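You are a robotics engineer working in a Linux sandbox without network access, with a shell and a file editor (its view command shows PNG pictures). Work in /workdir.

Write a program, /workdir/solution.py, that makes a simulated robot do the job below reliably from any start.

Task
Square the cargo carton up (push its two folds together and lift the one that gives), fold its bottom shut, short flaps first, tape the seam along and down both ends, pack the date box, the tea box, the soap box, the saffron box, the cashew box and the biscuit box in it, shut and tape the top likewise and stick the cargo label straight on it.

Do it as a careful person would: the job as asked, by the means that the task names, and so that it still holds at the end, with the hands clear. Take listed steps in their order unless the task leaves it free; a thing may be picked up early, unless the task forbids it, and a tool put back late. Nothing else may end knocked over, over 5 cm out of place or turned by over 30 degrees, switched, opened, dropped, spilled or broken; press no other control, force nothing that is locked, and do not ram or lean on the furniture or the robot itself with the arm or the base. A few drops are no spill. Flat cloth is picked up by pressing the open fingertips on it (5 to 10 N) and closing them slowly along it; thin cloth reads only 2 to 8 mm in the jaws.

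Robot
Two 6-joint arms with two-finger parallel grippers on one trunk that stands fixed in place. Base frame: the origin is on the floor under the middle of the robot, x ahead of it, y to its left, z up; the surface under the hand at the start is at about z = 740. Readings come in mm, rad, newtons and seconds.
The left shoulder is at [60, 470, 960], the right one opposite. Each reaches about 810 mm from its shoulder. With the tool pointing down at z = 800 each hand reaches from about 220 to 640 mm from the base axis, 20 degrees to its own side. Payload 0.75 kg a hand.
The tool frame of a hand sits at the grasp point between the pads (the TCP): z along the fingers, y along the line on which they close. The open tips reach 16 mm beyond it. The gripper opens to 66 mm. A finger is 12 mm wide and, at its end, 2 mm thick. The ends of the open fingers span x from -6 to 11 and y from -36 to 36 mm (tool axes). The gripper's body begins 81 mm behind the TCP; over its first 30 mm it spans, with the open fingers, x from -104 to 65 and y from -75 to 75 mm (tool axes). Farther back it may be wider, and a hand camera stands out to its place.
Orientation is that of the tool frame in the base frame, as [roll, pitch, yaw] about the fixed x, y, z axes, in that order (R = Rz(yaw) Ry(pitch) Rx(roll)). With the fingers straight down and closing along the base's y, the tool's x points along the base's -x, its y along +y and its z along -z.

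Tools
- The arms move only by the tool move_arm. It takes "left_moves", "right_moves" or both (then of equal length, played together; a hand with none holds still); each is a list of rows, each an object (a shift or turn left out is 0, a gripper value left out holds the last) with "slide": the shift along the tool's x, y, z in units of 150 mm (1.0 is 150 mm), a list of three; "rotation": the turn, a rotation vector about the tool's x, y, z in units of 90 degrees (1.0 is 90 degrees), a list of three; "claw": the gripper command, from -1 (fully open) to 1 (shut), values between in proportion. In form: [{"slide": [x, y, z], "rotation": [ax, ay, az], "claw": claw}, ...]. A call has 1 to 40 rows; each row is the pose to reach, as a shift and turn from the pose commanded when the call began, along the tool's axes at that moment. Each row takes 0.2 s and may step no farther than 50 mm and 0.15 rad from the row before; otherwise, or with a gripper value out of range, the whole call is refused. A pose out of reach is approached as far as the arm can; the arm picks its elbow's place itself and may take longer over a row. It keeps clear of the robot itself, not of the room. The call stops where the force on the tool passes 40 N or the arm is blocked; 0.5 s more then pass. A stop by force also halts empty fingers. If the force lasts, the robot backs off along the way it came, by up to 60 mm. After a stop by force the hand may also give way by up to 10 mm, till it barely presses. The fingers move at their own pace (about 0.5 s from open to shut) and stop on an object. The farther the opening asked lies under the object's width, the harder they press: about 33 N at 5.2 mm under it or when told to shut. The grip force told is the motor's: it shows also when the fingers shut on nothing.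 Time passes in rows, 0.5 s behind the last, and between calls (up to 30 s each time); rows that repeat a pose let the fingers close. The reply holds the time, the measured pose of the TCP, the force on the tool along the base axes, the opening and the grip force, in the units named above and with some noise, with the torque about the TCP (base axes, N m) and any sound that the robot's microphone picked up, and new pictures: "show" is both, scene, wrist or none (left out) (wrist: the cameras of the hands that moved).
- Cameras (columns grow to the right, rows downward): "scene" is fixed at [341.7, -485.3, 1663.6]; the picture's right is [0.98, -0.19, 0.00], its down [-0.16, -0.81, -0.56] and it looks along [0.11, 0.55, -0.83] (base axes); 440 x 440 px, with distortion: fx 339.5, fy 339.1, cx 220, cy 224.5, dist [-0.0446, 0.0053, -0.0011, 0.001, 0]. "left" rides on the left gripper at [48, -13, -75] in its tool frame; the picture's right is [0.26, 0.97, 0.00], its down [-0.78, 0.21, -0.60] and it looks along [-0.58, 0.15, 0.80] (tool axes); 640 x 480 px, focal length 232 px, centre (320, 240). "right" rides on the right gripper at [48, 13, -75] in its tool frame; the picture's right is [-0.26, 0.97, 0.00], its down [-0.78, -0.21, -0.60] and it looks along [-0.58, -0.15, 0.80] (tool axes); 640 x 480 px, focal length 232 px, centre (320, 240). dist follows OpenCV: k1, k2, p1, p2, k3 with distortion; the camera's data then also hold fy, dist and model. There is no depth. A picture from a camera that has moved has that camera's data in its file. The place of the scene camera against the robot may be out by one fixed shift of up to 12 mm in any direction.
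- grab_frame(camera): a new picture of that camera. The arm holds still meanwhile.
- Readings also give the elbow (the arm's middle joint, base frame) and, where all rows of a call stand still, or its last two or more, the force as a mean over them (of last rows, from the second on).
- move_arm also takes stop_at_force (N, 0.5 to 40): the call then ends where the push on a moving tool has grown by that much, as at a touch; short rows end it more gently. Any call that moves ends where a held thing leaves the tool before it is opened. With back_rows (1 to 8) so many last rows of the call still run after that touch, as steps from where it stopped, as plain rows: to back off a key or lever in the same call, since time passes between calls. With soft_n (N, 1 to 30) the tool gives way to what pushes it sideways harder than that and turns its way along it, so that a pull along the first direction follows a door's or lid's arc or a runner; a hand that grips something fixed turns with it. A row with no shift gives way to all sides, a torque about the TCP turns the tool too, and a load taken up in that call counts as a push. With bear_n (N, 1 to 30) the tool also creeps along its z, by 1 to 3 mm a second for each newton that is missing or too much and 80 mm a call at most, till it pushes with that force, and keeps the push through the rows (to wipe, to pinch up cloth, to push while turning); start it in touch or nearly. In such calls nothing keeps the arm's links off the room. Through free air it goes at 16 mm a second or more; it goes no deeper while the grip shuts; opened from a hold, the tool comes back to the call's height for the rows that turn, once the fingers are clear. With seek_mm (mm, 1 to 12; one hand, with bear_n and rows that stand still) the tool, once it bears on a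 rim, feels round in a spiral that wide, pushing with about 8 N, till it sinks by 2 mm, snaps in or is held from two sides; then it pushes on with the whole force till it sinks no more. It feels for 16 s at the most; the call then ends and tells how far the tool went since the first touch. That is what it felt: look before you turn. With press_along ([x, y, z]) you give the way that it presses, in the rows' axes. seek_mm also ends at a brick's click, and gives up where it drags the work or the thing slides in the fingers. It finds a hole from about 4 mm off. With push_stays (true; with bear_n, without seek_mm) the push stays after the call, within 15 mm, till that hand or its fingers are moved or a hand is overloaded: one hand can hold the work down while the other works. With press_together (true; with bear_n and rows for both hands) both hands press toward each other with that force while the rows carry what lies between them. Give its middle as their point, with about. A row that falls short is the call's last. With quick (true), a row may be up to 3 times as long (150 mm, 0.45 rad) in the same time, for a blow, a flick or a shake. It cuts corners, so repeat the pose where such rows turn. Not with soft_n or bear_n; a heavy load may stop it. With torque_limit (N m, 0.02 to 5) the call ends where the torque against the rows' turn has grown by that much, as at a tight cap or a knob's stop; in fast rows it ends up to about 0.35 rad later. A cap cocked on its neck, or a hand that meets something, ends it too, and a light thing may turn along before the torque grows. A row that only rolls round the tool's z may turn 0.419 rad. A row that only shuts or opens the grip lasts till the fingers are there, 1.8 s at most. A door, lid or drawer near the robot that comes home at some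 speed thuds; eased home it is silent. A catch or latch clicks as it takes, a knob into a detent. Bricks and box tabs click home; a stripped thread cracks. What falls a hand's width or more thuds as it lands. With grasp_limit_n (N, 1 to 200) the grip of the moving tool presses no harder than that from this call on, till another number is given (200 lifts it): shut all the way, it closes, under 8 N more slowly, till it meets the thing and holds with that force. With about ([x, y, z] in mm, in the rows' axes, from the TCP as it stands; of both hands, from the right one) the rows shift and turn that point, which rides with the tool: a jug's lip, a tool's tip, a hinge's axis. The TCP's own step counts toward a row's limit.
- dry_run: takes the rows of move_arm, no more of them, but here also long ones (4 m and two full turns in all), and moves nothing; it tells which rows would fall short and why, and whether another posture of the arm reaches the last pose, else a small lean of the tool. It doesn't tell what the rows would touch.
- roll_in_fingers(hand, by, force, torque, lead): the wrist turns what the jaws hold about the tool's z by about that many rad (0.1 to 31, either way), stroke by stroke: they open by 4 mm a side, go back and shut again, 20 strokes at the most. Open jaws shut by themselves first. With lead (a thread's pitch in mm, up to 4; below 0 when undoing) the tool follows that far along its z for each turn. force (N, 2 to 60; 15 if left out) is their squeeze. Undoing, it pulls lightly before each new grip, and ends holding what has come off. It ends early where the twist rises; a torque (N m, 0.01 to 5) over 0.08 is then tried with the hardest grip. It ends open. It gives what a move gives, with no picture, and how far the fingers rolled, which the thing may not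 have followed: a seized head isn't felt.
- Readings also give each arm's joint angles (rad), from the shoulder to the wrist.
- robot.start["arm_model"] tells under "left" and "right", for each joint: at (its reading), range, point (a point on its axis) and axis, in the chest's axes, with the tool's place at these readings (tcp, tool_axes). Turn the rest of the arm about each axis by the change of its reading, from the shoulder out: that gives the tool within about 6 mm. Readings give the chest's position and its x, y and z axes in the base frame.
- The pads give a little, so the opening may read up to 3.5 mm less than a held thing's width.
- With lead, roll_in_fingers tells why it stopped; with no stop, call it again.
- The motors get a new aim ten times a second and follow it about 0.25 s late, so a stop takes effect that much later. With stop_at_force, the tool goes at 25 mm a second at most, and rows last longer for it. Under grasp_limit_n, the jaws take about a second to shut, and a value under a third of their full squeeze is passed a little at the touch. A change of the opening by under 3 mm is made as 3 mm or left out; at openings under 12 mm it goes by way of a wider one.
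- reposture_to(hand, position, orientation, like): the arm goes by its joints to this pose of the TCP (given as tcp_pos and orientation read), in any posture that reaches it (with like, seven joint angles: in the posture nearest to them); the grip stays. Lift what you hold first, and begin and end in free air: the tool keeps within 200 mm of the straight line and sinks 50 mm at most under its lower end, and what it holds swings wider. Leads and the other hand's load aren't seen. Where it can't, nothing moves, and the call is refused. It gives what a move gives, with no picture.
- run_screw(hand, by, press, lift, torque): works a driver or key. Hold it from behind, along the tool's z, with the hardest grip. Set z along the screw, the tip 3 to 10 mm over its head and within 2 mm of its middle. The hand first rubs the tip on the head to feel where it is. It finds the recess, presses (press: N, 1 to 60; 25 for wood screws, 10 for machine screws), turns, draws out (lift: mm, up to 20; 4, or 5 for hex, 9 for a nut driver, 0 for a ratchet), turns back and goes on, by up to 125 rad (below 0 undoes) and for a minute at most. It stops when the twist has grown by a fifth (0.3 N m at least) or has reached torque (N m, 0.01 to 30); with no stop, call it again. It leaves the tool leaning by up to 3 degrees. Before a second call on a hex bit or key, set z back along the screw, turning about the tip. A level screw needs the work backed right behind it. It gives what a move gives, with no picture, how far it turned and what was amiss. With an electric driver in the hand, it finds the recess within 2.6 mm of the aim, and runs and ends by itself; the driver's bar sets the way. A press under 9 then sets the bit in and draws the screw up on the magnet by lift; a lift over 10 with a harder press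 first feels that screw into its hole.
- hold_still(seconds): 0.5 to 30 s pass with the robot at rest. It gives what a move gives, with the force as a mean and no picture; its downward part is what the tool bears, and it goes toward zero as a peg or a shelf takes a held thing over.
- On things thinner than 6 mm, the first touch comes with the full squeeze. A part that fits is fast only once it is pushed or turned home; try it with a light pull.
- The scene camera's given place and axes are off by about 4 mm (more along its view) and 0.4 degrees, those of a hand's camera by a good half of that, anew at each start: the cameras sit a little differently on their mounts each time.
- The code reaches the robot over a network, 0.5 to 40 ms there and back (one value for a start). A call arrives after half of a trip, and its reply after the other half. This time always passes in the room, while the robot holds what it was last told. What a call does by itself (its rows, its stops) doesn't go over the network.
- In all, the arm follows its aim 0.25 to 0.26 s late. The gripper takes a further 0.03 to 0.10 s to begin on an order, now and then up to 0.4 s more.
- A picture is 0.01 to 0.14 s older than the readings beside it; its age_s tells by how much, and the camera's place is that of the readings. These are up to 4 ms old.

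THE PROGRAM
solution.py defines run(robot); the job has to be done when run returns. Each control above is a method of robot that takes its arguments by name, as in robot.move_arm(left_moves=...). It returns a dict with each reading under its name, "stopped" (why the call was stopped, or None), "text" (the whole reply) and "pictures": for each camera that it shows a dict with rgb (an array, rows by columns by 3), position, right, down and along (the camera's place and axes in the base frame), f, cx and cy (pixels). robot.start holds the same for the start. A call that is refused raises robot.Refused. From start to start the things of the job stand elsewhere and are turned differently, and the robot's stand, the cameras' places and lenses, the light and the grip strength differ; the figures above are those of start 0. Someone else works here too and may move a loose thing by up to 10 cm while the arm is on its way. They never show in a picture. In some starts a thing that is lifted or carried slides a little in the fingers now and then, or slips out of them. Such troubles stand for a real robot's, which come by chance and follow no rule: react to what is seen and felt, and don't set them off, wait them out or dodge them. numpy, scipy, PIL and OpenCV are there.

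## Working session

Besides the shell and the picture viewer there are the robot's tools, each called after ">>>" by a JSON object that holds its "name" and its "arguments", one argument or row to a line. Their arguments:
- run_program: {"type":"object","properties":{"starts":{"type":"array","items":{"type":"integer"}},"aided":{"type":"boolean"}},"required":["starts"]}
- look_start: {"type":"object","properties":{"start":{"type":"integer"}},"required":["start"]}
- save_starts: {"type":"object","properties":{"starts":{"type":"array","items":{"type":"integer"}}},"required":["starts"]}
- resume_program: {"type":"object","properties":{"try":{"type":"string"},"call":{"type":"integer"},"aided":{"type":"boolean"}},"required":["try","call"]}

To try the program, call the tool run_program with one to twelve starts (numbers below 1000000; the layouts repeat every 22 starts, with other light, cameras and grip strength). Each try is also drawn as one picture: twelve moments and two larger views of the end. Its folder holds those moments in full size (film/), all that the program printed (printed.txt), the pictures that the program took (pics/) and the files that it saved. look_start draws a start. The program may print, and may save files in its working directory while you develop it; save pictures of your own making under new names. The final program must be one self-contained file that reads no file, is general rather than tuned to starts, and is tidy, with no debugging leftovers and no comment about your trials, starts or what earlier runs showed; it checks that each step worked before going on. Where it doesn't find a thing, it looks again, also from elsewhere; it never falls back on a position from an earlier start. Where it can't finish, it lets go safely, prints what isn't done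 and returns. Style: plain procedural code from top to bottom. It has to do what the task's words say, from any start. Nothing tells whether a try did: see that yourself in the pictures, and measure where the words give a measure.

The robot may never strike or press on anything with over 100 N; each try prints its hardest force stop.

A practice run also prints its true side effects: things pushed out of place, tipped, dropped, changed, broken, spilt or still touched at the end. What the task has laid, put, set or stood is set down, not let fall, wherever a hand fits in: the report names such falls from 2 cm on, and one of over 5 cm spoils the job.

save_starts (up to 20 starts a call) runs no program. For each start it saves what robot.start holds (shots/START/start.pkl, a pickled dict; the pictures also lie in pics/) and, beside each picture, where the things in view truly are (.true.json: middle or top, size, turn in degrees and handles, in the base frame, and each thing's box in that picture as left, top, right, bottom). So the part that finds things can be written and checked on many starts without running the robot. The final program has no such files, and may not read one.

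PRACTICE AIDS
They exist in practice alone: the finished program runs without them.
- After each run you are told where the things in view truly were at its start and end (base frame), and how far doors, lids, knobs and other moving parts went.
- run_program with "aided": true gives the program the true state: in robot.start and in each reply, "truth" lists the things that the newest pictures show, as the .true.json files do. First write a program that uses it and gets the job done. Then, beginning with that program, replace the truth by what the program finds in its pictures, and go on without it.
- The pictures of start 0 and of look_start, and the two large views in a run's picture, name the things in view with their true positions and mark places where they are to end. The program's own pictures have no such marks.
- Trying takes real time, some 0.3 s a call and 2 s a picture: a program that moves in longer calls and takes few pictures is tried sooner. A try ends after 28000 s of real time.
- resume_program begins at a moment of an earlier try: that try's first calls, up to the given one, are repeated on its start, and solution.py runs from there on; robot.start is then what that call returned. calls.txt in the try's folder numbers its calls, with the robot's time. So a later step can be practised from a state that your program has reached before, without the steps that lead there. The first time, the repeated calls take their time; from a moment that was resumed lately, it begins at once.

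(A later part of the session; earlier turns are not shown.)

```bash
cd /workdir; cat src/p6.py src/p7.py src/p8.py src/p9.py
```

```text
# ---------------------------------------------------------------- taping

HANGING = tilted(0, 52, 180).T                             # the gun's axes in the tool, once it hangs in the jaws
ON_SEAM = np.array([[-1.0, 0, 0], [0, 0, 1], [0, 1, 0]])   # its axes in the carton's, with the handle level
GUN_BALLS = [(230, -35, 0, 28), (200, -10, 0, 35), (125, 26, 0, 60), (40, 0, 0, 20), (-50, 0, 0, 20)]
END, TAIL = 135.5, 52                                      # where the roller's middle is on an end wall; how far down it goes


def gun_grasp(place, lift=0, back=0):
    return at(beside(place, 35, 0, GUN_HEIGHT - 2 + lift), tilted(place[2], 42, 180), (0, 0, back))


def gun_grasp_cost(place):
    poses = [gun_grasp(place, 50, 40), gun_grasp(place), gun_grasp(place, 150)]
    return lack_of_room('right', poses, 44, ('gun', 'table')) + crowding(placed(THINGS['gun'][0] + UNSEEN_PARTS['gun'], place), 15, 'gun')


def slide_gun(goal):
    drag('gun', goal, {'right': (*HUB[:2], GUN_HEIGHT + 25)}, 10, 56)


def see_gun():
    """Measure with the hand's own camera how the gun lies in the jaws. Tells whether it is there."""
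    point, axes, _ = pose_of('right')

    def lie(values):
        own = turn(values[:3]) @ HANGING
        return own @ [-38, 0, 6] + values[3:], own

    def model(values):
        handle, own = lie(values)
        return [(point + axes @ (handle + own @ c), axes @ own @ R, half) for c, R, half in HANDLE + HUB_FACE]

    views = shoot('right')
    GUN['values'] = fit(views, model, GUN.get('values', np.zeros(6)) * [0, 1, 0, 1, 0, 1], [1.5, 8, 1.5, 8, 1.5, 8], red_on_rest, (50, 25, 10, 4), 4.0)
    handle, own = lie(GUN['values'])
    GUN.update(roller=handle + own @ ROLLER, axes=own)
    carry('right', [(*(handle + own @ ball[:3]), ball[3]) for ball in GUN_BALLS], 4.0, handle + own @ [100, 10, 0], GUN['roller'])
    return gap_of('right') > 8 and agreement(views, model(GUN['values']), red_on_rest, 4.0) > 0.4


def take_gun():
    """Take the gun by its handle, after pulling it nearer if it lies too far off."""
    for _ in range(8):
        place = PLACE['gun']
        if gun_grasp_cost(place) > 6:
            hub = beside(place, *HUB)
            turned = [np.r_[(hub - rz(a) @ HUB)[:2] + [dx, dy], a] for a in place[2] + np.arange(-20, 21, 10)
                      for dx in range(-100, 41, 20) for dy in range(-80, 81, 20)]
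            slide_gun(min(turned, key=lambda p: gun_grasp_cost(p + [15, 0, 0]) + (norm(p - place) + abs(p[2] - place[2])) / 50))
            continue
        travel('right', gun_grasp(place, 50, 40), gun_grasp(place), gun_grasp(place, 150), gap=44)
        if locate('gun', 'right', shoot('scene', 'right')) > 15 or missed('right') > 15:
            continue
        place = PLACE['gun']
        glide('right', gun_grasp(place, 22, 20), free=True)
        glide('right', gun_grasp(place, 4), step=8, free=True)
        settle('right')
        grip('right', 0, grasp_limit_n=200)
        if gap_of('right') > 12:
            carry('right', [(0, 0, 0, 1)], 4.0, HANGING @ [65, 10, 0])
            glide('right', gun_grasp(place, 24), step=5)
            glide('right', gun_grasp(place, 150))
            GUN.clear()
            if see_gun():
                del ROOM['gun']
                return
            glide('right', gun_grasp(place, 4), step=8)
            carry('right')
        grip('right', 44)
        glide('right', gun_grasp(place, 25, 20), gun_grasp(place, 90, 40), free=True)
    need(False, 'the tape gun cannot be picked up')


def put_gun_down():
    place = PLACE['gun']
    shift = GUN['roller'] - GUN['axes'] @ (ROLLER - [38, 0, -6])
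    down = [at(pose[0], pose[1], shift) for pose in (gun_grasp(place, lift) for lift in (120, 45, 4))]
    travel('right', *down)
    glide('right', down[1])
    carry('right')
    glide('right', down[2], step=5)
    grip('right', 44)
    glide('right', *[moved(down[2], lift * UP - back * down[2][1][:, 2]) for lift, back in ((21, 20), (86, 40))], free=True)
    locate('gun', 'right', shoot('scene', 'right'))


def roller_pose(x, z, slope, along=0, down=0, y=0):
    """The gun with its roller at x, y, z from the middle of the top, pushing along the seam and down."""
    axes = CARTON['axes'] @ ry(-slope) @ ON_SEAM @ GUN['axes'].T
    return at(on_top(x, y, z), axes, GUN['roller'], CARTON['axes'] @ [along, 0, -down])


def roll(*points, step=6):
    need(glide('right', *[roller_pose(*point) for point in points], step=step), 'the tape gun was held up')
    point, axes, _ = pose_of('right')
    return (point + axes @ GUN['roller'] - on_top(0, 0, 0)) @ CARTON['axes']


def across_seam(z, down=0):
    """The left hand's open fingertips on both long flaps."""
    return at(on_top(88, 0, z), lean(35, 0, 180), (4, 0, 16), -down * UP)


def beside_seam(z, down=0):
    return at(on_top(10, -58, z), lean(15, -32), TIP, -down * UP)


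def lay_tape():
    """Roll up the far end, along the seam and down the near end while the left hand holds the carton."""
    whole = [(-165, 25, 78), (-150, -TAIL, 80), (-END, 20, 78), (0, 12, 78), (102, 12, 76), (104, 12, 38), (END, -TAIL, 38), (160, -76, 70)]
    travel('left', across_seam(75), across_seam(0), gap=66)
    need(travel('right', *[roller_pose(*point) for point in whole]) and see_gun(), 'the tape gun slipped')
    see_carton()
    glide('left', across_seam(50), free=True)
    glide('left', across_seam(42), across_seam(34, 14), across_seam(0, 20), across_seam(0, 24), step=6)
    need(missed('left') < 15, 'the long flaps cannot be pressed shut')
    note_carton(upper=(90,) * 4)
    glide('right', roller_pose(-160, -TAIL + 2, 80), roller_pose(-150, -TAIL, 80), step=8, free=True)
    see_carton()
    x = roll((-END, -TAIL, 80), (-END, -TAIL, 80, 8))[0]
    need(abs(x + END) < 12, 'the roller does not meet the far end')
    roll((x, -TAIL, 80, 8), (x, -5, 78, 8))
    roll((x, 2, 78, 8), (x, 12, 78, 4), (x + 3, 22, 78), (x + 26, 22, 78), step=4)
    need(see_gun(), 'the tape gun slipped')
    z = roll((x + 27, 14, 78), (x + 27, 14, 78, 0, 9))[2]
    need(abs(z - 13) < 12, 'the roller does not meet the top')
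    roll((x + 35, z, 78, 3, 9), (15, z, 80, 3, 9))
    glide('left', across_seam(3), across_seam(20), at(on_top(150, -60, 70), across_seam(0)[1]), step=10, free=True)
    travel('left', moved(beside_seam(60), CARTON['axes'] @ [-20, -72, 0]), beside_seam(0), gap=0)
    need(see_gun(), 'the tape gun slipped')
    z = roll((102, z, 76, 3, 9), (104, z - 2, 38, 2, 8))[2]
    glide('left', beside_seam(30), beside_seam(0), beside_seam(0, 20), step=10)
    roll((114, z + 2, 38, 4, 7), step=3)
    roll((118, z + 2, 38, 4), (140, z, 39, 3), (141, z - 18, 39, 2), step=4)
    x = roll((END, z - 20, 38), (END, z - 20, 38, -9), step=3)[0]
    need(abs(x - END) < 14, 'the roller does not meet the near end')
    roll((x, z - 12 - TAIL, 38, -9, 1), step=4)
    roll((x + 2, -TAIL, 48, -5), (x + 14, -60, 54, -2), (x + 20, -68, 58, -2), (x + 22, -74, 62, -2), (x + 24, -76, 70, -2), (x + 40, -74, 70))
    roll((175, -20, 75))
    glide('left', beside_seam(2), beside_seam(30), moved(beside_seam(70), CARTON['axes'] @ [10, -72, 0]), step=10, free=True)
    park('left')


def tape_holds():
    """Whether the pictures show tape along the seam and down both ends."""
    views = look('left', on_top(250, -70, 110), on_top(100, 0, -10)) + look('right', on_top(-250, 70, 110), on_top(-100, 0, -10))
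    see_carton()
    strips = [(views, [on_top(x + dx, y, 0) for dx in range(0, 51, 10) for y in (-9, 9)]) for x in (-115, -55, 5, 65)]
    strips += [([view], [on_top(x, y, z) for z in (-12, -22, -32) for y in (-9, 0, 9)]) for view, x in zip(views, (123.5, -123.5))]
    shares = [share_of(seen_in, ('tape',), np.array(points)) for seen_in, points in strips]
    return min(shares) > 0.5


def tape_seam():
    for _ in range(2):
        take_gun()
        lay_tape()
        put_gun_down()
        if tape_holds():
            return
    need(False, 'the tape is not all along the seam and down both ends')


def return_gun(home):
    """Slide the gun back to where it lay at first, if it had to be pulled nearer."""
    for _ in range(4):
        if norm(beside(PLACE['gun'], *HUB) - beside(home, *HUB)) < 18 and abs(wrap(PLACE['gun'][2] - home[2])) < 10:
            return
        slide_gun(np.r_[home[:2], PLACE['gun'][2] + wrap(home[2] - PLACE['gun'][2])])
    need(False, 'the tape gun is not back in its place')


# ---------------------------------------------------------------- turning the carton over and packing it

DIAGONAL = 29.0   # from the seam to the line through two upright edges
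# for each box: its place along and across the carton, the hand's lean across it, what it lies on, the hand's lean along it, the grasp's offset
SLOTS = {'date': (56, 30, 18, 0, 0, -10), 'tea': (54, -30, -18, 0, 0, -8), 'soap': (-48, 28, 17, 0, 27, 8),
         'saffron': (-48, -28, -17, 0, 27, 8), 'cashew': (-48, 34, 20, 30, 27, 8), 'biscuit': (-50, -34, -20, 22, 27, 10)}


def on_edge(hand, middle, azimuth, pitch, roll, over=0, force=0, back=0):
    """Open fingers round an upright edge of the carton, which has turned by over about the line between the hands."""
    line = rz(azimuth)[:, 0]
    inwards = line * MIRROR[hand]
    axes = turn(-line * over) @ turn(np.cross(UP, inwards) * pitch) @ frame(inwards, UP) @ rz(roll)
    return at(middle - inwards * (123 + back), axes, TIP, force * inwards)


def turn_over():
    """Hold the carton between two opposite edges and stand it on its taped bottom."""
    goal = free_place(*PACK_PLACE)

    def station(z, over, pitches, force=0, back=0):
        start = np.r_[CARTON['middle'][:2], heading(CARTON['axes']) % 360 - DIAGONAL]
        x, y, azimuth = start + (goal + [0, 0, DIAGONAL] - start) * over / 180
        return {hand: on_edge(hand, np.array([x, y, z]), azimuth, pitch, roll, over, force, back)
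                for hand, pitch, roll in zip(HANDS, pitches, (168, 0))}

    def swing():
        return [station(932, over, (0, (45 if over < 90 else -25) * cos(over) ** 2), 9) for over in range(0, 181, 5)]

    high, low, first, last = ON_FLAPS - 32, ON_BOTTOM + 32, (15, 45), (-38, -35)
    for hand in HANDS:
        way = [station(880, 0, first, 0, 65), station(high, 0, first)] + swing()[::3] + [station(low, 180, last)]
        travel(hand, *[poses[hand] for poses in way], gap=66)
    see_carton()
    glide_both([station(high, 0, first, 0, 45)], free=True)
    glide_both([station(high, 0, first, 0, 12)], step=10, free=True)
    glide_both([station(high, 0, first), station(high, 0, first, 9)], step=3)
    need(max(missed(hand) for hand in HANDS) < 14, 'the hands do not meet the carton\'s edges')
    glide_both([station(870, 0, first, 9)], step=5)
    glide_both(swing(), step=8)
    glide_both([station(890, 180, (-10, -35), 9), station(low + 21, 180, last, 9)], step=8)
    glide_both([station(low, 180, last, 9)], step=4)
    glide_both([station(low + 2, 180, last), station(low + 4, 180, last, 0, 15), station(low + 36, 180, last, 0, 60)], step=6)
    note_carton(middle=np.r_[goal[:2], ON_BOTTOM], axes=rz(goal[2]), skew=0, upper=(0,) * 4, lower=(90,) * 4)
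    see_carton()


def slide_carton(goal):
    """Slide the upright carton between two opposite edges till it stands at goal."""
    def station(share, z, force=0, back=0):
        start = np.r_[CARTON['middle'][:2], heading(CARTON['axes']) % 360]
        x, y, angle = start + (goal - start) * share
        return {hand: on_edge(hand, np.array([x, y, z]), angle - DIAGONAL, pitch, 180, 0, force, back) for hand, pitch in zip(HANDS, (30, 54))}

    for _ in range(3):
        if off_from(goal) < 16:
            return
        for hand in HANDS:
            travel(hand, station(0, 860, 0, 65)[hand], *[station(k / 10, 820)[hand] for k in range(11)], gap=66)
        see_carton()
        glide_both([station(0, 820, 0, 45)], free=True)
        glide_both([station(0, 820, 0, 12)], step=10, free=True)
        glide_both([station(0, 820), station(0, 820, 8)], step=3)
        glide_both([station(k / 20, 820, 8) for k in range(1, 21)])
        glide_both([station(1, 820), station(1, 822, 0, 15), station(1, 865, 0, 60)], step=6)
        note_carton(middle=np.r_[goal[:2], ON_BOTTOM], axes=rz(goal[2]))
        see_carton()
    need(off_from(goal) < 25, 'the carton does not stand where it can be shut')


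def depth_of_grasp(name):
    return 3 if BOXES[name][2] > 25 else -1


def box_grasp(name, place, across, lift=0):
    along, offset = SLOTS[name][4:]
    return at(beside(place, offset, 0, BOXES[name][2] - depth_of_grasp(name) + lift), rz(place[2]) @ rx(across) @ ry(along) @ DOWN)


def best_grasp(name, place):
    """Cost, half turn and sideways lean of the easiest grasp of a box."""
    options = []
    for half_turn in (0, 180):
        for across in range(-20, 21, 5):
            poses = [box_grasp(name, place + [0, 0, half_turn], across, lift) for lift in (70, 0)]
            cost = abs(across) / 2 + lack_of_room('left', poses, 66, (name, 'table'), 8) + min(best_run('left', poses)[0], 20) / 2
            options.append((cost, half_turn, across))
    return min(options)


def take_box(name):
    length, width, height = BOXES[name]
    for _ in range(8):
        place = PLACE[name]
        cost, half_turn, across = best_grasp(name, place)
        if cost > 24:
            goals = [place + [dx, dy, turned] for dx in range(-90, 91, 30) for dy in range(-90, 91, 30) for turned in (-30, 0, 30)]
            clear = [goal for goal in goals if not any(crowding(placed(THINGS[name][0], place + (goal - place) * f), 4, name) for f in (0.3, 0.6, 1))]
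            goal = min(clear + [place], key=lambda goal: best_grasp(name, goal)[0] + norm(goal - place) / 30)
            if best_grasp(name, goal)[0] < cost - 5:
                drag(name, goal, {'left': (0, 0, height)}, 5, 24)
                continue
        travel('left', *[box_grasp(name, place + [0, 0, half_turn], across, lift) for lift in (70, 0)], gap=66)
        if locate(name, 'left', shoot('scene', 'left')) > 15 or missed('left') > 15:
            continue
        place = PLACE[name] + [0, 0, half_turn]
        glide('left', box_grasp(name, place, across, 28), free=True)
        glide('left', box_grasp(name, place, across), step=8)
        grip('left', 0, grasp_limit_n=12)
        if abs(gap_of('left') - width) < 8:
            axes = (ry(SLOTS[name][4]) @ DOWN).T
            carry('left', [(*(axes @ [x - SLOTS[name][5], 0, depth_of_grasp(name) - height / 2]), 32) for x in (20 - length / 2, 0, length / 2 - 20)], 1.0)
            clear_of_stand = moved(box_grasp(name, place, across, 90), [max(0, 300 - place[0]) / 2, 0, 0])
            if glide('left', box_grasp(name, place, across, 20), step=6) and glide('left', clear_of_stand) and gap_of('left') > width - 8:
                del ROOM[name]
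                return
            carry('left')
        grip('left', 66)
        glide('left', box_grasp(name, place, across, 90), free=True)
    need(False, 'the %s box cannot be picked up' % name)


def lay_box(name):
    """Lower the held box past the flaps, leaning the hand so that it fits in. Tells whether the box got there."""
    (x, y, across, base, along, offset), (_, width, height) = SLOTS[name], BOXES[name]
    side = np.sign(y)
    floor = TABLE + 7.5 + base + (height - depth_of_grasp(name)) * cos(across) + width / 2 * sin(abs(across))

    def spot(y, z, share=1.0):
        return at(on_top(x + offset, y, z - on_top(0, 0, 0)[2]), CARTON['axes'] @ rx(share * across) @ ry(along) @ DOWN)

    if not travel('left', spot(0, 995, 0), spot(y, 900), spot(y, floor)) or gap_of('left') < width - 8:
        return False
    see_carton()
    glide('left', spot(5 * side, 960, 0.2), free=True)
    glide('left', spot(y + 8 * side, 900), spot(y + 8 * side, 868), spot(y - 6 * side, 848), spot(y - 6 * side, floor + 22), step=10)
    glide('left', spot(y, floor + 12), spot(y, floor), step=4)
    carry('left')
    grip('left', min(66, width + 14))
    glide('left', spot(y - side, floor + 25), spot(y, 880), spot(0, 965, 0), step=15, free=True)
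    return True


def pack():
    park('right')
    for name in BOXES:
        for attempt in range(4):
            need(attempt < 3, 'the %s box keeps slipping' % name)
            take_box(name)
            if lay_box(name):
                break
            carry('left')
            locate(name, 'left')
    grip('left', 66, grasp_limit_n=200)


# ---------------------------------------------------------------- the label

def label_hold(middle, axes, pitch, bend, gap, shift=(0, 0, 0)):
    """The lower finger under the label's near third, which is bent up by an angle."""
    way = axes @ ry(pitch)[:, 0]
    tool = frame(way, np.cross(UP, way))
    point = middle + axes @ (np.array([-19 - 38 * cos(bend), 0, 38 * sin(bend)]) + shift)
    return at(point, tool, (2, -gap / 2 * np.sign(tool[2, 1]), 2))


def take_label():
    """Scoop up the end of the label that stands out from the feeder, pinch it and peel the label off."""
    def hold(bend, gap, shift=(0, 0, 0)):
        return label_hold(beside(PLACE['label'], 0, 0, LABEL_HEIGHT), rz(PLACE['label'][2]), pitch, bend, gap, shift)

    def cost(p):
        nonlocal pitch
        pitch = p
        return p / 5 + lack_of_room('right', [hold(0, 66, (-16, 0, 45)), hold(0, 66, (-17, 0, 0)), hold(p, 16)], 66, ('label',), 16)

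    pitch = 55
    for _ in range(5):
        pitch = min(range(55, 76, 5), key=cost)
        travel('right', hold(0, 66, (-16, 0, 45)), hold(0, 66, (-17, 0, 0)), hold(pitch, 0, (14, 0, 150)), gap=66)
        if locate('label', 'right', shoot('scene', 'right')) > 15 or missed('right') > 15:
            continue
        glide('right', hold(0, 66, (-17, 0, 0)), step=8, free=True)
        settle('right')
        glide('right', hold(0, 66), step=5)
        bends = list(range(5, pitch + 1, 5)) + [pitch] * 5
        gaps = list(np.interp(bends[:-5], [0, pitch], [66, 16])) + [10, 5, 0, 0, 0]
        play({'right': [hold(bend, gap) for bend, gap in zip(bends, gaps)]}, {'right': gaps})
        glide('right', *[hold(pitch, 0, shift) for shift in ((8, 0, 15), (14, 0, 35), (14, 0, 70), (14, 0, 150))], step=6)
        carry('right', [(0, 0, 40, 35), (0, 0, 85, 35)])
        return
    need(False, 'the label cannot be picked up')


def dab(x, y, z, down=0):
    return at(on_top(x, y, z), lean(38, -10, 180), (4, 0, 16), -down * UP)


def stick_label():
    """Lay the label along the seam, press its far end down, draw the fingers out and press all of it."""
    def hold(shift, gap=0):
        return label_hold(on_top(0, 42, 0), CARTON['axes'], 40, 40, gap, shift)

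    travel('right', hold((10, 0, 75)), hold((0, 0, 2)))
    see_carton()
    settle('right')
    glide('right', *[hold(shift) for shift in ((10, 0, 60), (8, 0, 50), (6, 0, 38), (4, 0, 24), (2, 0, 10), (0, 0, 2))], step=5)
    travel('left', dab(55, 36, 50), dab(48, 36, 0), gap=36)
    glide('left', dab(44, 38, 10), dab(44, 38, 0), dab(44, 38, 0, 7), step=5)
    carry('right')
    gaps = [4, 8, 12, 14, 14]
    play({'right': [hold((0, 0, 2), gap) for gap in gaps]}, {'right': gaps})
    pose = aim_of('right')
    glide('right', moved(pose, -50 * pose[1][:, 2] - 15 * CARTON['axes'][:, 0]), step=4)
    glide('right', moved(aim_of('right'), [0, -90, 50]), free=True)
    park('right')
    glide('left', dab(44, 38, 0), dab(44, 38, 18), step=6)
    for x in (15, -10, -30, -48):
        glide('left', dab(x + 6, 40, 30), dab(x, 40, 8), dab(x, 40, 0), dab(x, 40, 0, 8), dab(x, 40, 0, 8), dab(x, 40, 0), dab(x, 40, 30), step=6)
    park('left')


def close_up():
    slide_carton(free_place(*WORK_PLACE))


def label():
    take_label()
    stick_label()


STEPS = [('survey', survey), ('square', square), ('stand', stand_up), ('shut1', shut_flaps), ('tape1', tape_seam), ('flip', turn_over),
         ('pack', pack), ('slide', close_up), ('shut2', shut_flaps), ('tape2', tape_seam), ('home', lambda: return_gun(PLACE['gun at first'])), ('label', label)]


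def run(robot):
    LINK.update(robot=robot, reply=robot.start)
    for number, (name, step) in enumerate(STEPS):
        try:
            step()
        except RuntimeError as trouble:
            print('Not done:', name, trouble)
            return
```

```bash
cd /workdir; cat dev/harness.py dev/probes.py dev/b.sh dev/o.sh dev/v.py
```

```text
# ================================================================ DEV HARNESS
import pickle, sys, time, glob, traceback, copy
np.set_printoptions(precision=1, suppress=True, linewidth=220)
H = {'n': 0, 'stage': '', 'truth': {}, 'fresh': {}, 'gauge': np.zeros(3), 'clock': 0}
STD = ('mean force', 'stops so far', 'stopped in row', 'tcp_pos', 'orientation', 'wrist_force', 'moment', 'finger_gap', 'finger_force', 'joint angles', 'elbow', 'joints allow', 'chest', 'clock')
STATE = ('ARM', 'CAL', 'CAST', 'ROOM', 'PLACE', 'CARTON', 'GUN')
SKIP = ('play', 'glide', 'glide_both', 'grip', 'call', 'where', '<listcomp>', '<lambda>', 'run', '<module>', 'wait', 'shoot', 'say', 'wrapped', 'record', 'roll')
def where():
    st = [f for f in traceback.extract_stack()[:-1] if f.filename == traceback.extract_stack()[-1].filename and f.name not in SKIP]
    return '/'.join(f.name for f in st[-3:]) + (':%d' % st[-1].lineno if st else '')
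def say(*a):
    with open('out.txt', 'a') as f: print('%d' % H['n'], *a, file=f)
def dump(e):
    with open('log.pkl', 'ab') as f: pickle.dump(e, f)
def record(name, r, k):
    for t in r.get('truth', []): H['truth'][t['name']] = t; H['fresh'][t['name']] = H['n']
    e = {x: v for x, v in r.items() if x != 'pictures'}
    e['cams'] = {c: dict(p, rgb=cv2.imencode('.png', p['rgb'], [cv2.IMWRITE_PNG_COMPRESSION, 1])[1]) for c, p in r.get('pictures', {}).items()}
    e.update(n=H['n'], call=name, tag=where(), stage=H['stage'], cal=dict(CAL), aim={h: ARM[h].get('aim') for h in ARM}, carton=copy.deepcopy(CARTON), gun=copy.deepcopy(GUN), place=copy.deepcopy(PLACE), moved=[h for h in HANDS if h + '_moves' in k])
    if 'clock' not in e:
        e.update({x: v for x, v in LINK['reply'].items() if x.startswith(('left_', 'right_', 'clock'))})
    H['clock'] = e['clock']; dump(e)
    extra = [l for l in r.get('text', '').split('\n') if l and not any(s in l for s in STD)] if name != 'grab_frame' and name != 'start' else []
    if extra and not all('rip' in x for x in extra) or r.get('stopped'): say('!!', e['tag'], r.get('stopped'), ' | '.join(extra)[:230])
class Proxy:
    def __init__(s, robot): s.robot = robot; s.start = robot.start; s.Refused = robot.Refused
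    def __getattr__(s, name):
        def call(**k):
            if name == 'move_arm' and 'show' not in k:
                w = where()
                for key, cams in SHOW.items():
                    if key in w or key == H['stage']: k['show'] = cams
            try: r = getattr(s.robot, name)(**k)
            except s.Refused as e:
                say('REFUSED', where(), e); raise
            H['n'] += 1; record(name, r, k); return r
        return call
_need = need
def need(condition, trouble):
    if not condition: say('NEED', where(), trouble)
    _need(condition, trouble)
def snapshot(name):
    dump({'snap': name, 'n': H['n'], 'state': copy.deepcopy({k: globals()[k] for k in STATE}), 'H': copy.deepcopy(H), 'reply': {k: v for k, v in LINK['reply'].items() if k != 'pictures'}})
def entries(path):
    with open(path, 'rb') as f:
        while True:
            try: yield pickle.load(f)
            except EOFError: return
def staged(name, step):
    def wrapped():
        H['stage'] = name; say('==', name, '%.0f s' % H['clock']); snapshot(name); t = time.process_time()
        if name == STOP: raise KeyboardInterrupt
        try: step()
        except RuntimeError: raise
        except Exception: say(traceback.format_exc()[-700:]); raise
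    return wrapped
_run = run
def run(robot):
    robot = Proxy(robot); LINK['reply'] = robot.start
    if RESUME:
        e = [e for e in entries(glob.glob('/workdir/runs/%s*/log.pkl' % RESUME[0])[0]) if e.get('snap') == RESUME[1]][-1]
        for k in STATE: globals()[k].update(e['state'][k])
        H.update(e['H']); robot.start = e['reply']; del STEPS[:[n for n, _ in STEPS].index(RESUME[1])]
    else:
        record('start', robot.start, {})
        for k in EXP:
            if norm(np.array(pickle.load(open('/workdir/shots/%d/start.pkl' % k, 'rb'))['right_tcp_pos']) - robot.start['right_tcp_pos']) < 1.5: EXP[k]()
    STEPS[:] = [(n, staged(n, s)) for n, s in STEPS]
    try: _run(robot)
    except KeyboardInterrupt: pass
    say('== end %.0f s, cpu %.0f' % (H['clock'], time.process_time())); snapshot('end')
def tr(name): return H['truth'].get(name) if H['n'] - H['fresh'].get(name, -99) < 6 else None
_cal = calibrate
def calibrate():
    _cal(); t = H['truth'].get('cargo carton')
    if t: H['gauge'] = np.r_[np.array(t['centre'][:2]) - PLACE['carton'][:2], 0]; say('gauge', H['gauge'])
_see = see_carton
def see_carton(*a, **k):
    before = CARTON['middle'], heading(CARTON['axes']); r = _see(*a, **k); t = tr('cargo carton'); err = ''
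    if t:
        w = [CARTON['middle'] + CARTON['axes'] @ side_of(CARTON['skew'], i)[0] + H['gauge'] - t['centre'] for i in (1, 3)]
        walls = [x['now'] if 'back' not in n else 180 - x['now'] for n, x in H['truth'].items() if n.endswith('wall') and tr(n)]
        err = 'err %s %.1f true wall %s tilt %s' % (min(w, key=norm), wrap(heading(CARTON['axes']) - t['yaw'], 180), walls[:1], t['tilt'])
    say('see', where().split('/')[-2], CARTON['middle'], '%.0f skew %.0f' % (heading(CARTON['axes']), CARTON['skew']), np.round(CARTON['upper']).astype(int), 'moved %.0f' % norm(before[0] - CARTON['middle']), err,
        ' '.join(''.join(w[0] for w in n.split()[2:4]) + '%.0f' % x['now'] for n, x in H['truth'].items() if n.endswith('flap') and tr(n) and abs(x['now']) > 3))
    return r
_locate = locate
def locate(name, *a, **k):
    n0 = H['n']; r = _locate(name, *a, **k); t = H['truth'].get({'gun': 'red tape gun', 'label': 'cargo label', 'carton': 'cargo carton'}.get(name, name + ' box')); err = np.zeros(3)
    if t: err = np.r_[PLACE[name][:2] + H['gauge'][:2] - (t['handles'][0] if name == 'gun' else t['centre'])[:2], wrap(PLACE[name][2] - t['yaw'] - 90 * (name in ('label', 'carton')), 180)]
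    if H['n'] > n0 or norm(err) > 7 or 6 < r < np.inf: say('locate', name, PLACE[name], 'off %.0f' % r, 'err', err, 'calls', H['n'] - n0)
    return r
_drag = drag
def drag(name, goal, *a):
    say('drag', name, PLACE[name], goal); _drag(name, goal, *a)
def brief(n):
    t = H['truth'].get(n); return t and '%s %s y%.0f t%.0f (%d ago)' % (n[:12], t['centre'], t['yaw'], t['tilt'], H['n'] - H['fresh'][n])
_agree = agreement
def agreement(*a):
    H['score'] = _agree(*a); return H['score']
_sg = see_gun
def see_gun():
    r = _sg(); t = tr('red tape gun'); p, R, _ = pose_of('right')
    say('gun', GUN['values'], 'score %.2f gap %.0f' % (H['score'], gap_of('right')), t and (R @ GUN['axes']).T @ (p + R @ (GUN['roller'] - GUN['axes'] @ ROLLER) + H['gauge'] - t['handles'][0])); return r
_roll = roll
def roll(*a, **k):
    r = _roll(*a, **k); x = LINK['reply']['text']
    say('roll', np.array(a[-1]).round().astype(int), r.round().astype(int), 'F', (np.array(LINK['reply']['right_wrist_force']) @ CARTON['axes']).round().astype(int), 'rip' * x.count('rip'), 'SNAP' * ('snap' in x)); return r
_share = share_of
def share_of(views, colours, points):
    r = _share(views, colours, points); H.setdefault('shares', []).append(round(float(r), 2)); return r
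_th = tape_holds
def tape_holds():
    H['shares'] = []; r = _th(); say('tape', H['shares'][-6:]); return r
_lb = lay_box
def lay_box(n):
    r = _lb(n); shoot('left'); t = H['truth'][n + ' box']
    say('laid', n, r, ((np.array(t['centre']) - H['gauge'] - on_top(0, 0, 0)) @ CARTON['axes']).round(), 'y%.0f t%.0f' % (wrap(t['yaw'] - heading(CARTON['axes']), 180), t['tilt'])); return r
_tl = take_label
def take_label():
    _tl(); shoot('right', 'scene'); say(brief('cargo label'), pose_of('right')[0], gap_of('right'))
_sl = stick_label
def stick_label():
    _sl(); shoot('scene'); look('left', on_top(80, 0, 230), on_top(0, 20, 0)); t = H['truth']['cargo label']
    say('label', ((np.array(t['centre']) - H['gauge'] - on_top(0, 0, 0)) @ CARTON['axes']).round(), 'y%.1f' % wrap(t['yaw'] - heading(CARTON['axes']) - 90, 180), t['tilt'], t['foot_top_z'])
#!/bin/bash
# usage: b.sh 'SHOW={..};RESUME=(..);STOP=..' [extra files] : builds the dev solution
cd /workdir; o="$1"; shift
{ cat src/p?.py; cat dev/harness.py; echo "SHOW={};RESUME=None;STOP=None;EXP={}"; [ -f dev/probes.py ] && cat dev/probes.py; echo "$o"; for f in "$@"; do cat $f; done; } > solution.py
python3 -m py_compile solution.py
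#!/bin/bash
# o.sh [run] [width] : out.txt of all starts of the last run
r=${1:--}; [ $r = - ] && r=$(ls /workdir/runs | sort | tail -1 | cut -c1-3)
for d in /workdir/runs/${r}_*; do echo "## $(basename $d)"; grep -v "${3:-^$}" $d/out.txt | cut -c1-${2:-200}; done
# v.py run start n0 n1 : per-call table
import sys; exec(open('/workdir/dev/lib.py').read())
r,s=sys.argv[1],sys.argv[2]; L=load(r,s); n0,n1=int(sys.argv[3]),int(sys.argv[4]); old={}
f=lambda v:'(%s)'%' '.join('%.0f'%x for x in v)
for e in L:
    if not n0<=e['n']<=n1: continue
    CAL.update(e['cal']); LINK['reply']=e; o=[]
    for h in e['moved']:
        o.append('%s%s F%s g%.0f'%(h[0].upper(),f(pose_of(h)[0]-NEXT[h][0]) if (NEXT:=next((x['aim'] for x in L if x['n']==e['n']),None)) and NEXT.get(h) else '',f(e[h+'_wrist_force']),e[h+'_finger_gap']))
    for t in e.get('truth',[]):
        n=t['name']; k=None
        if n=='cargo carton': k,v='C','%s y%.0f t%.0f'%(f(t['centre']),t['yaw'],t['tilt'])
        elif n.endswith('wall'): k,v='w','%.0f'%(t['now'] if 'back' not in n else 180-t['now'])
        elif n.endswith('flap'): k,v=''.join(w[0] for w in n.split()[2:4]),'%.0f'%t['now']
        elif len(sys.argv)>5 and any(x in n for x in sys.argv[5].split(',')): k,v=n[:9],'%s y%.0f t%.0f'%(f(t.get('centre',t.get('top'))),t['yaw'],t.get('tilt',0))
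        if k and old.get(k,'0')!=v.replace('-0','0'): o.append(k+'='+v); old[k]=v.replace('-0','0')
    if o: print(e['n'],e['tag'].split('/')[-1],*o)
```

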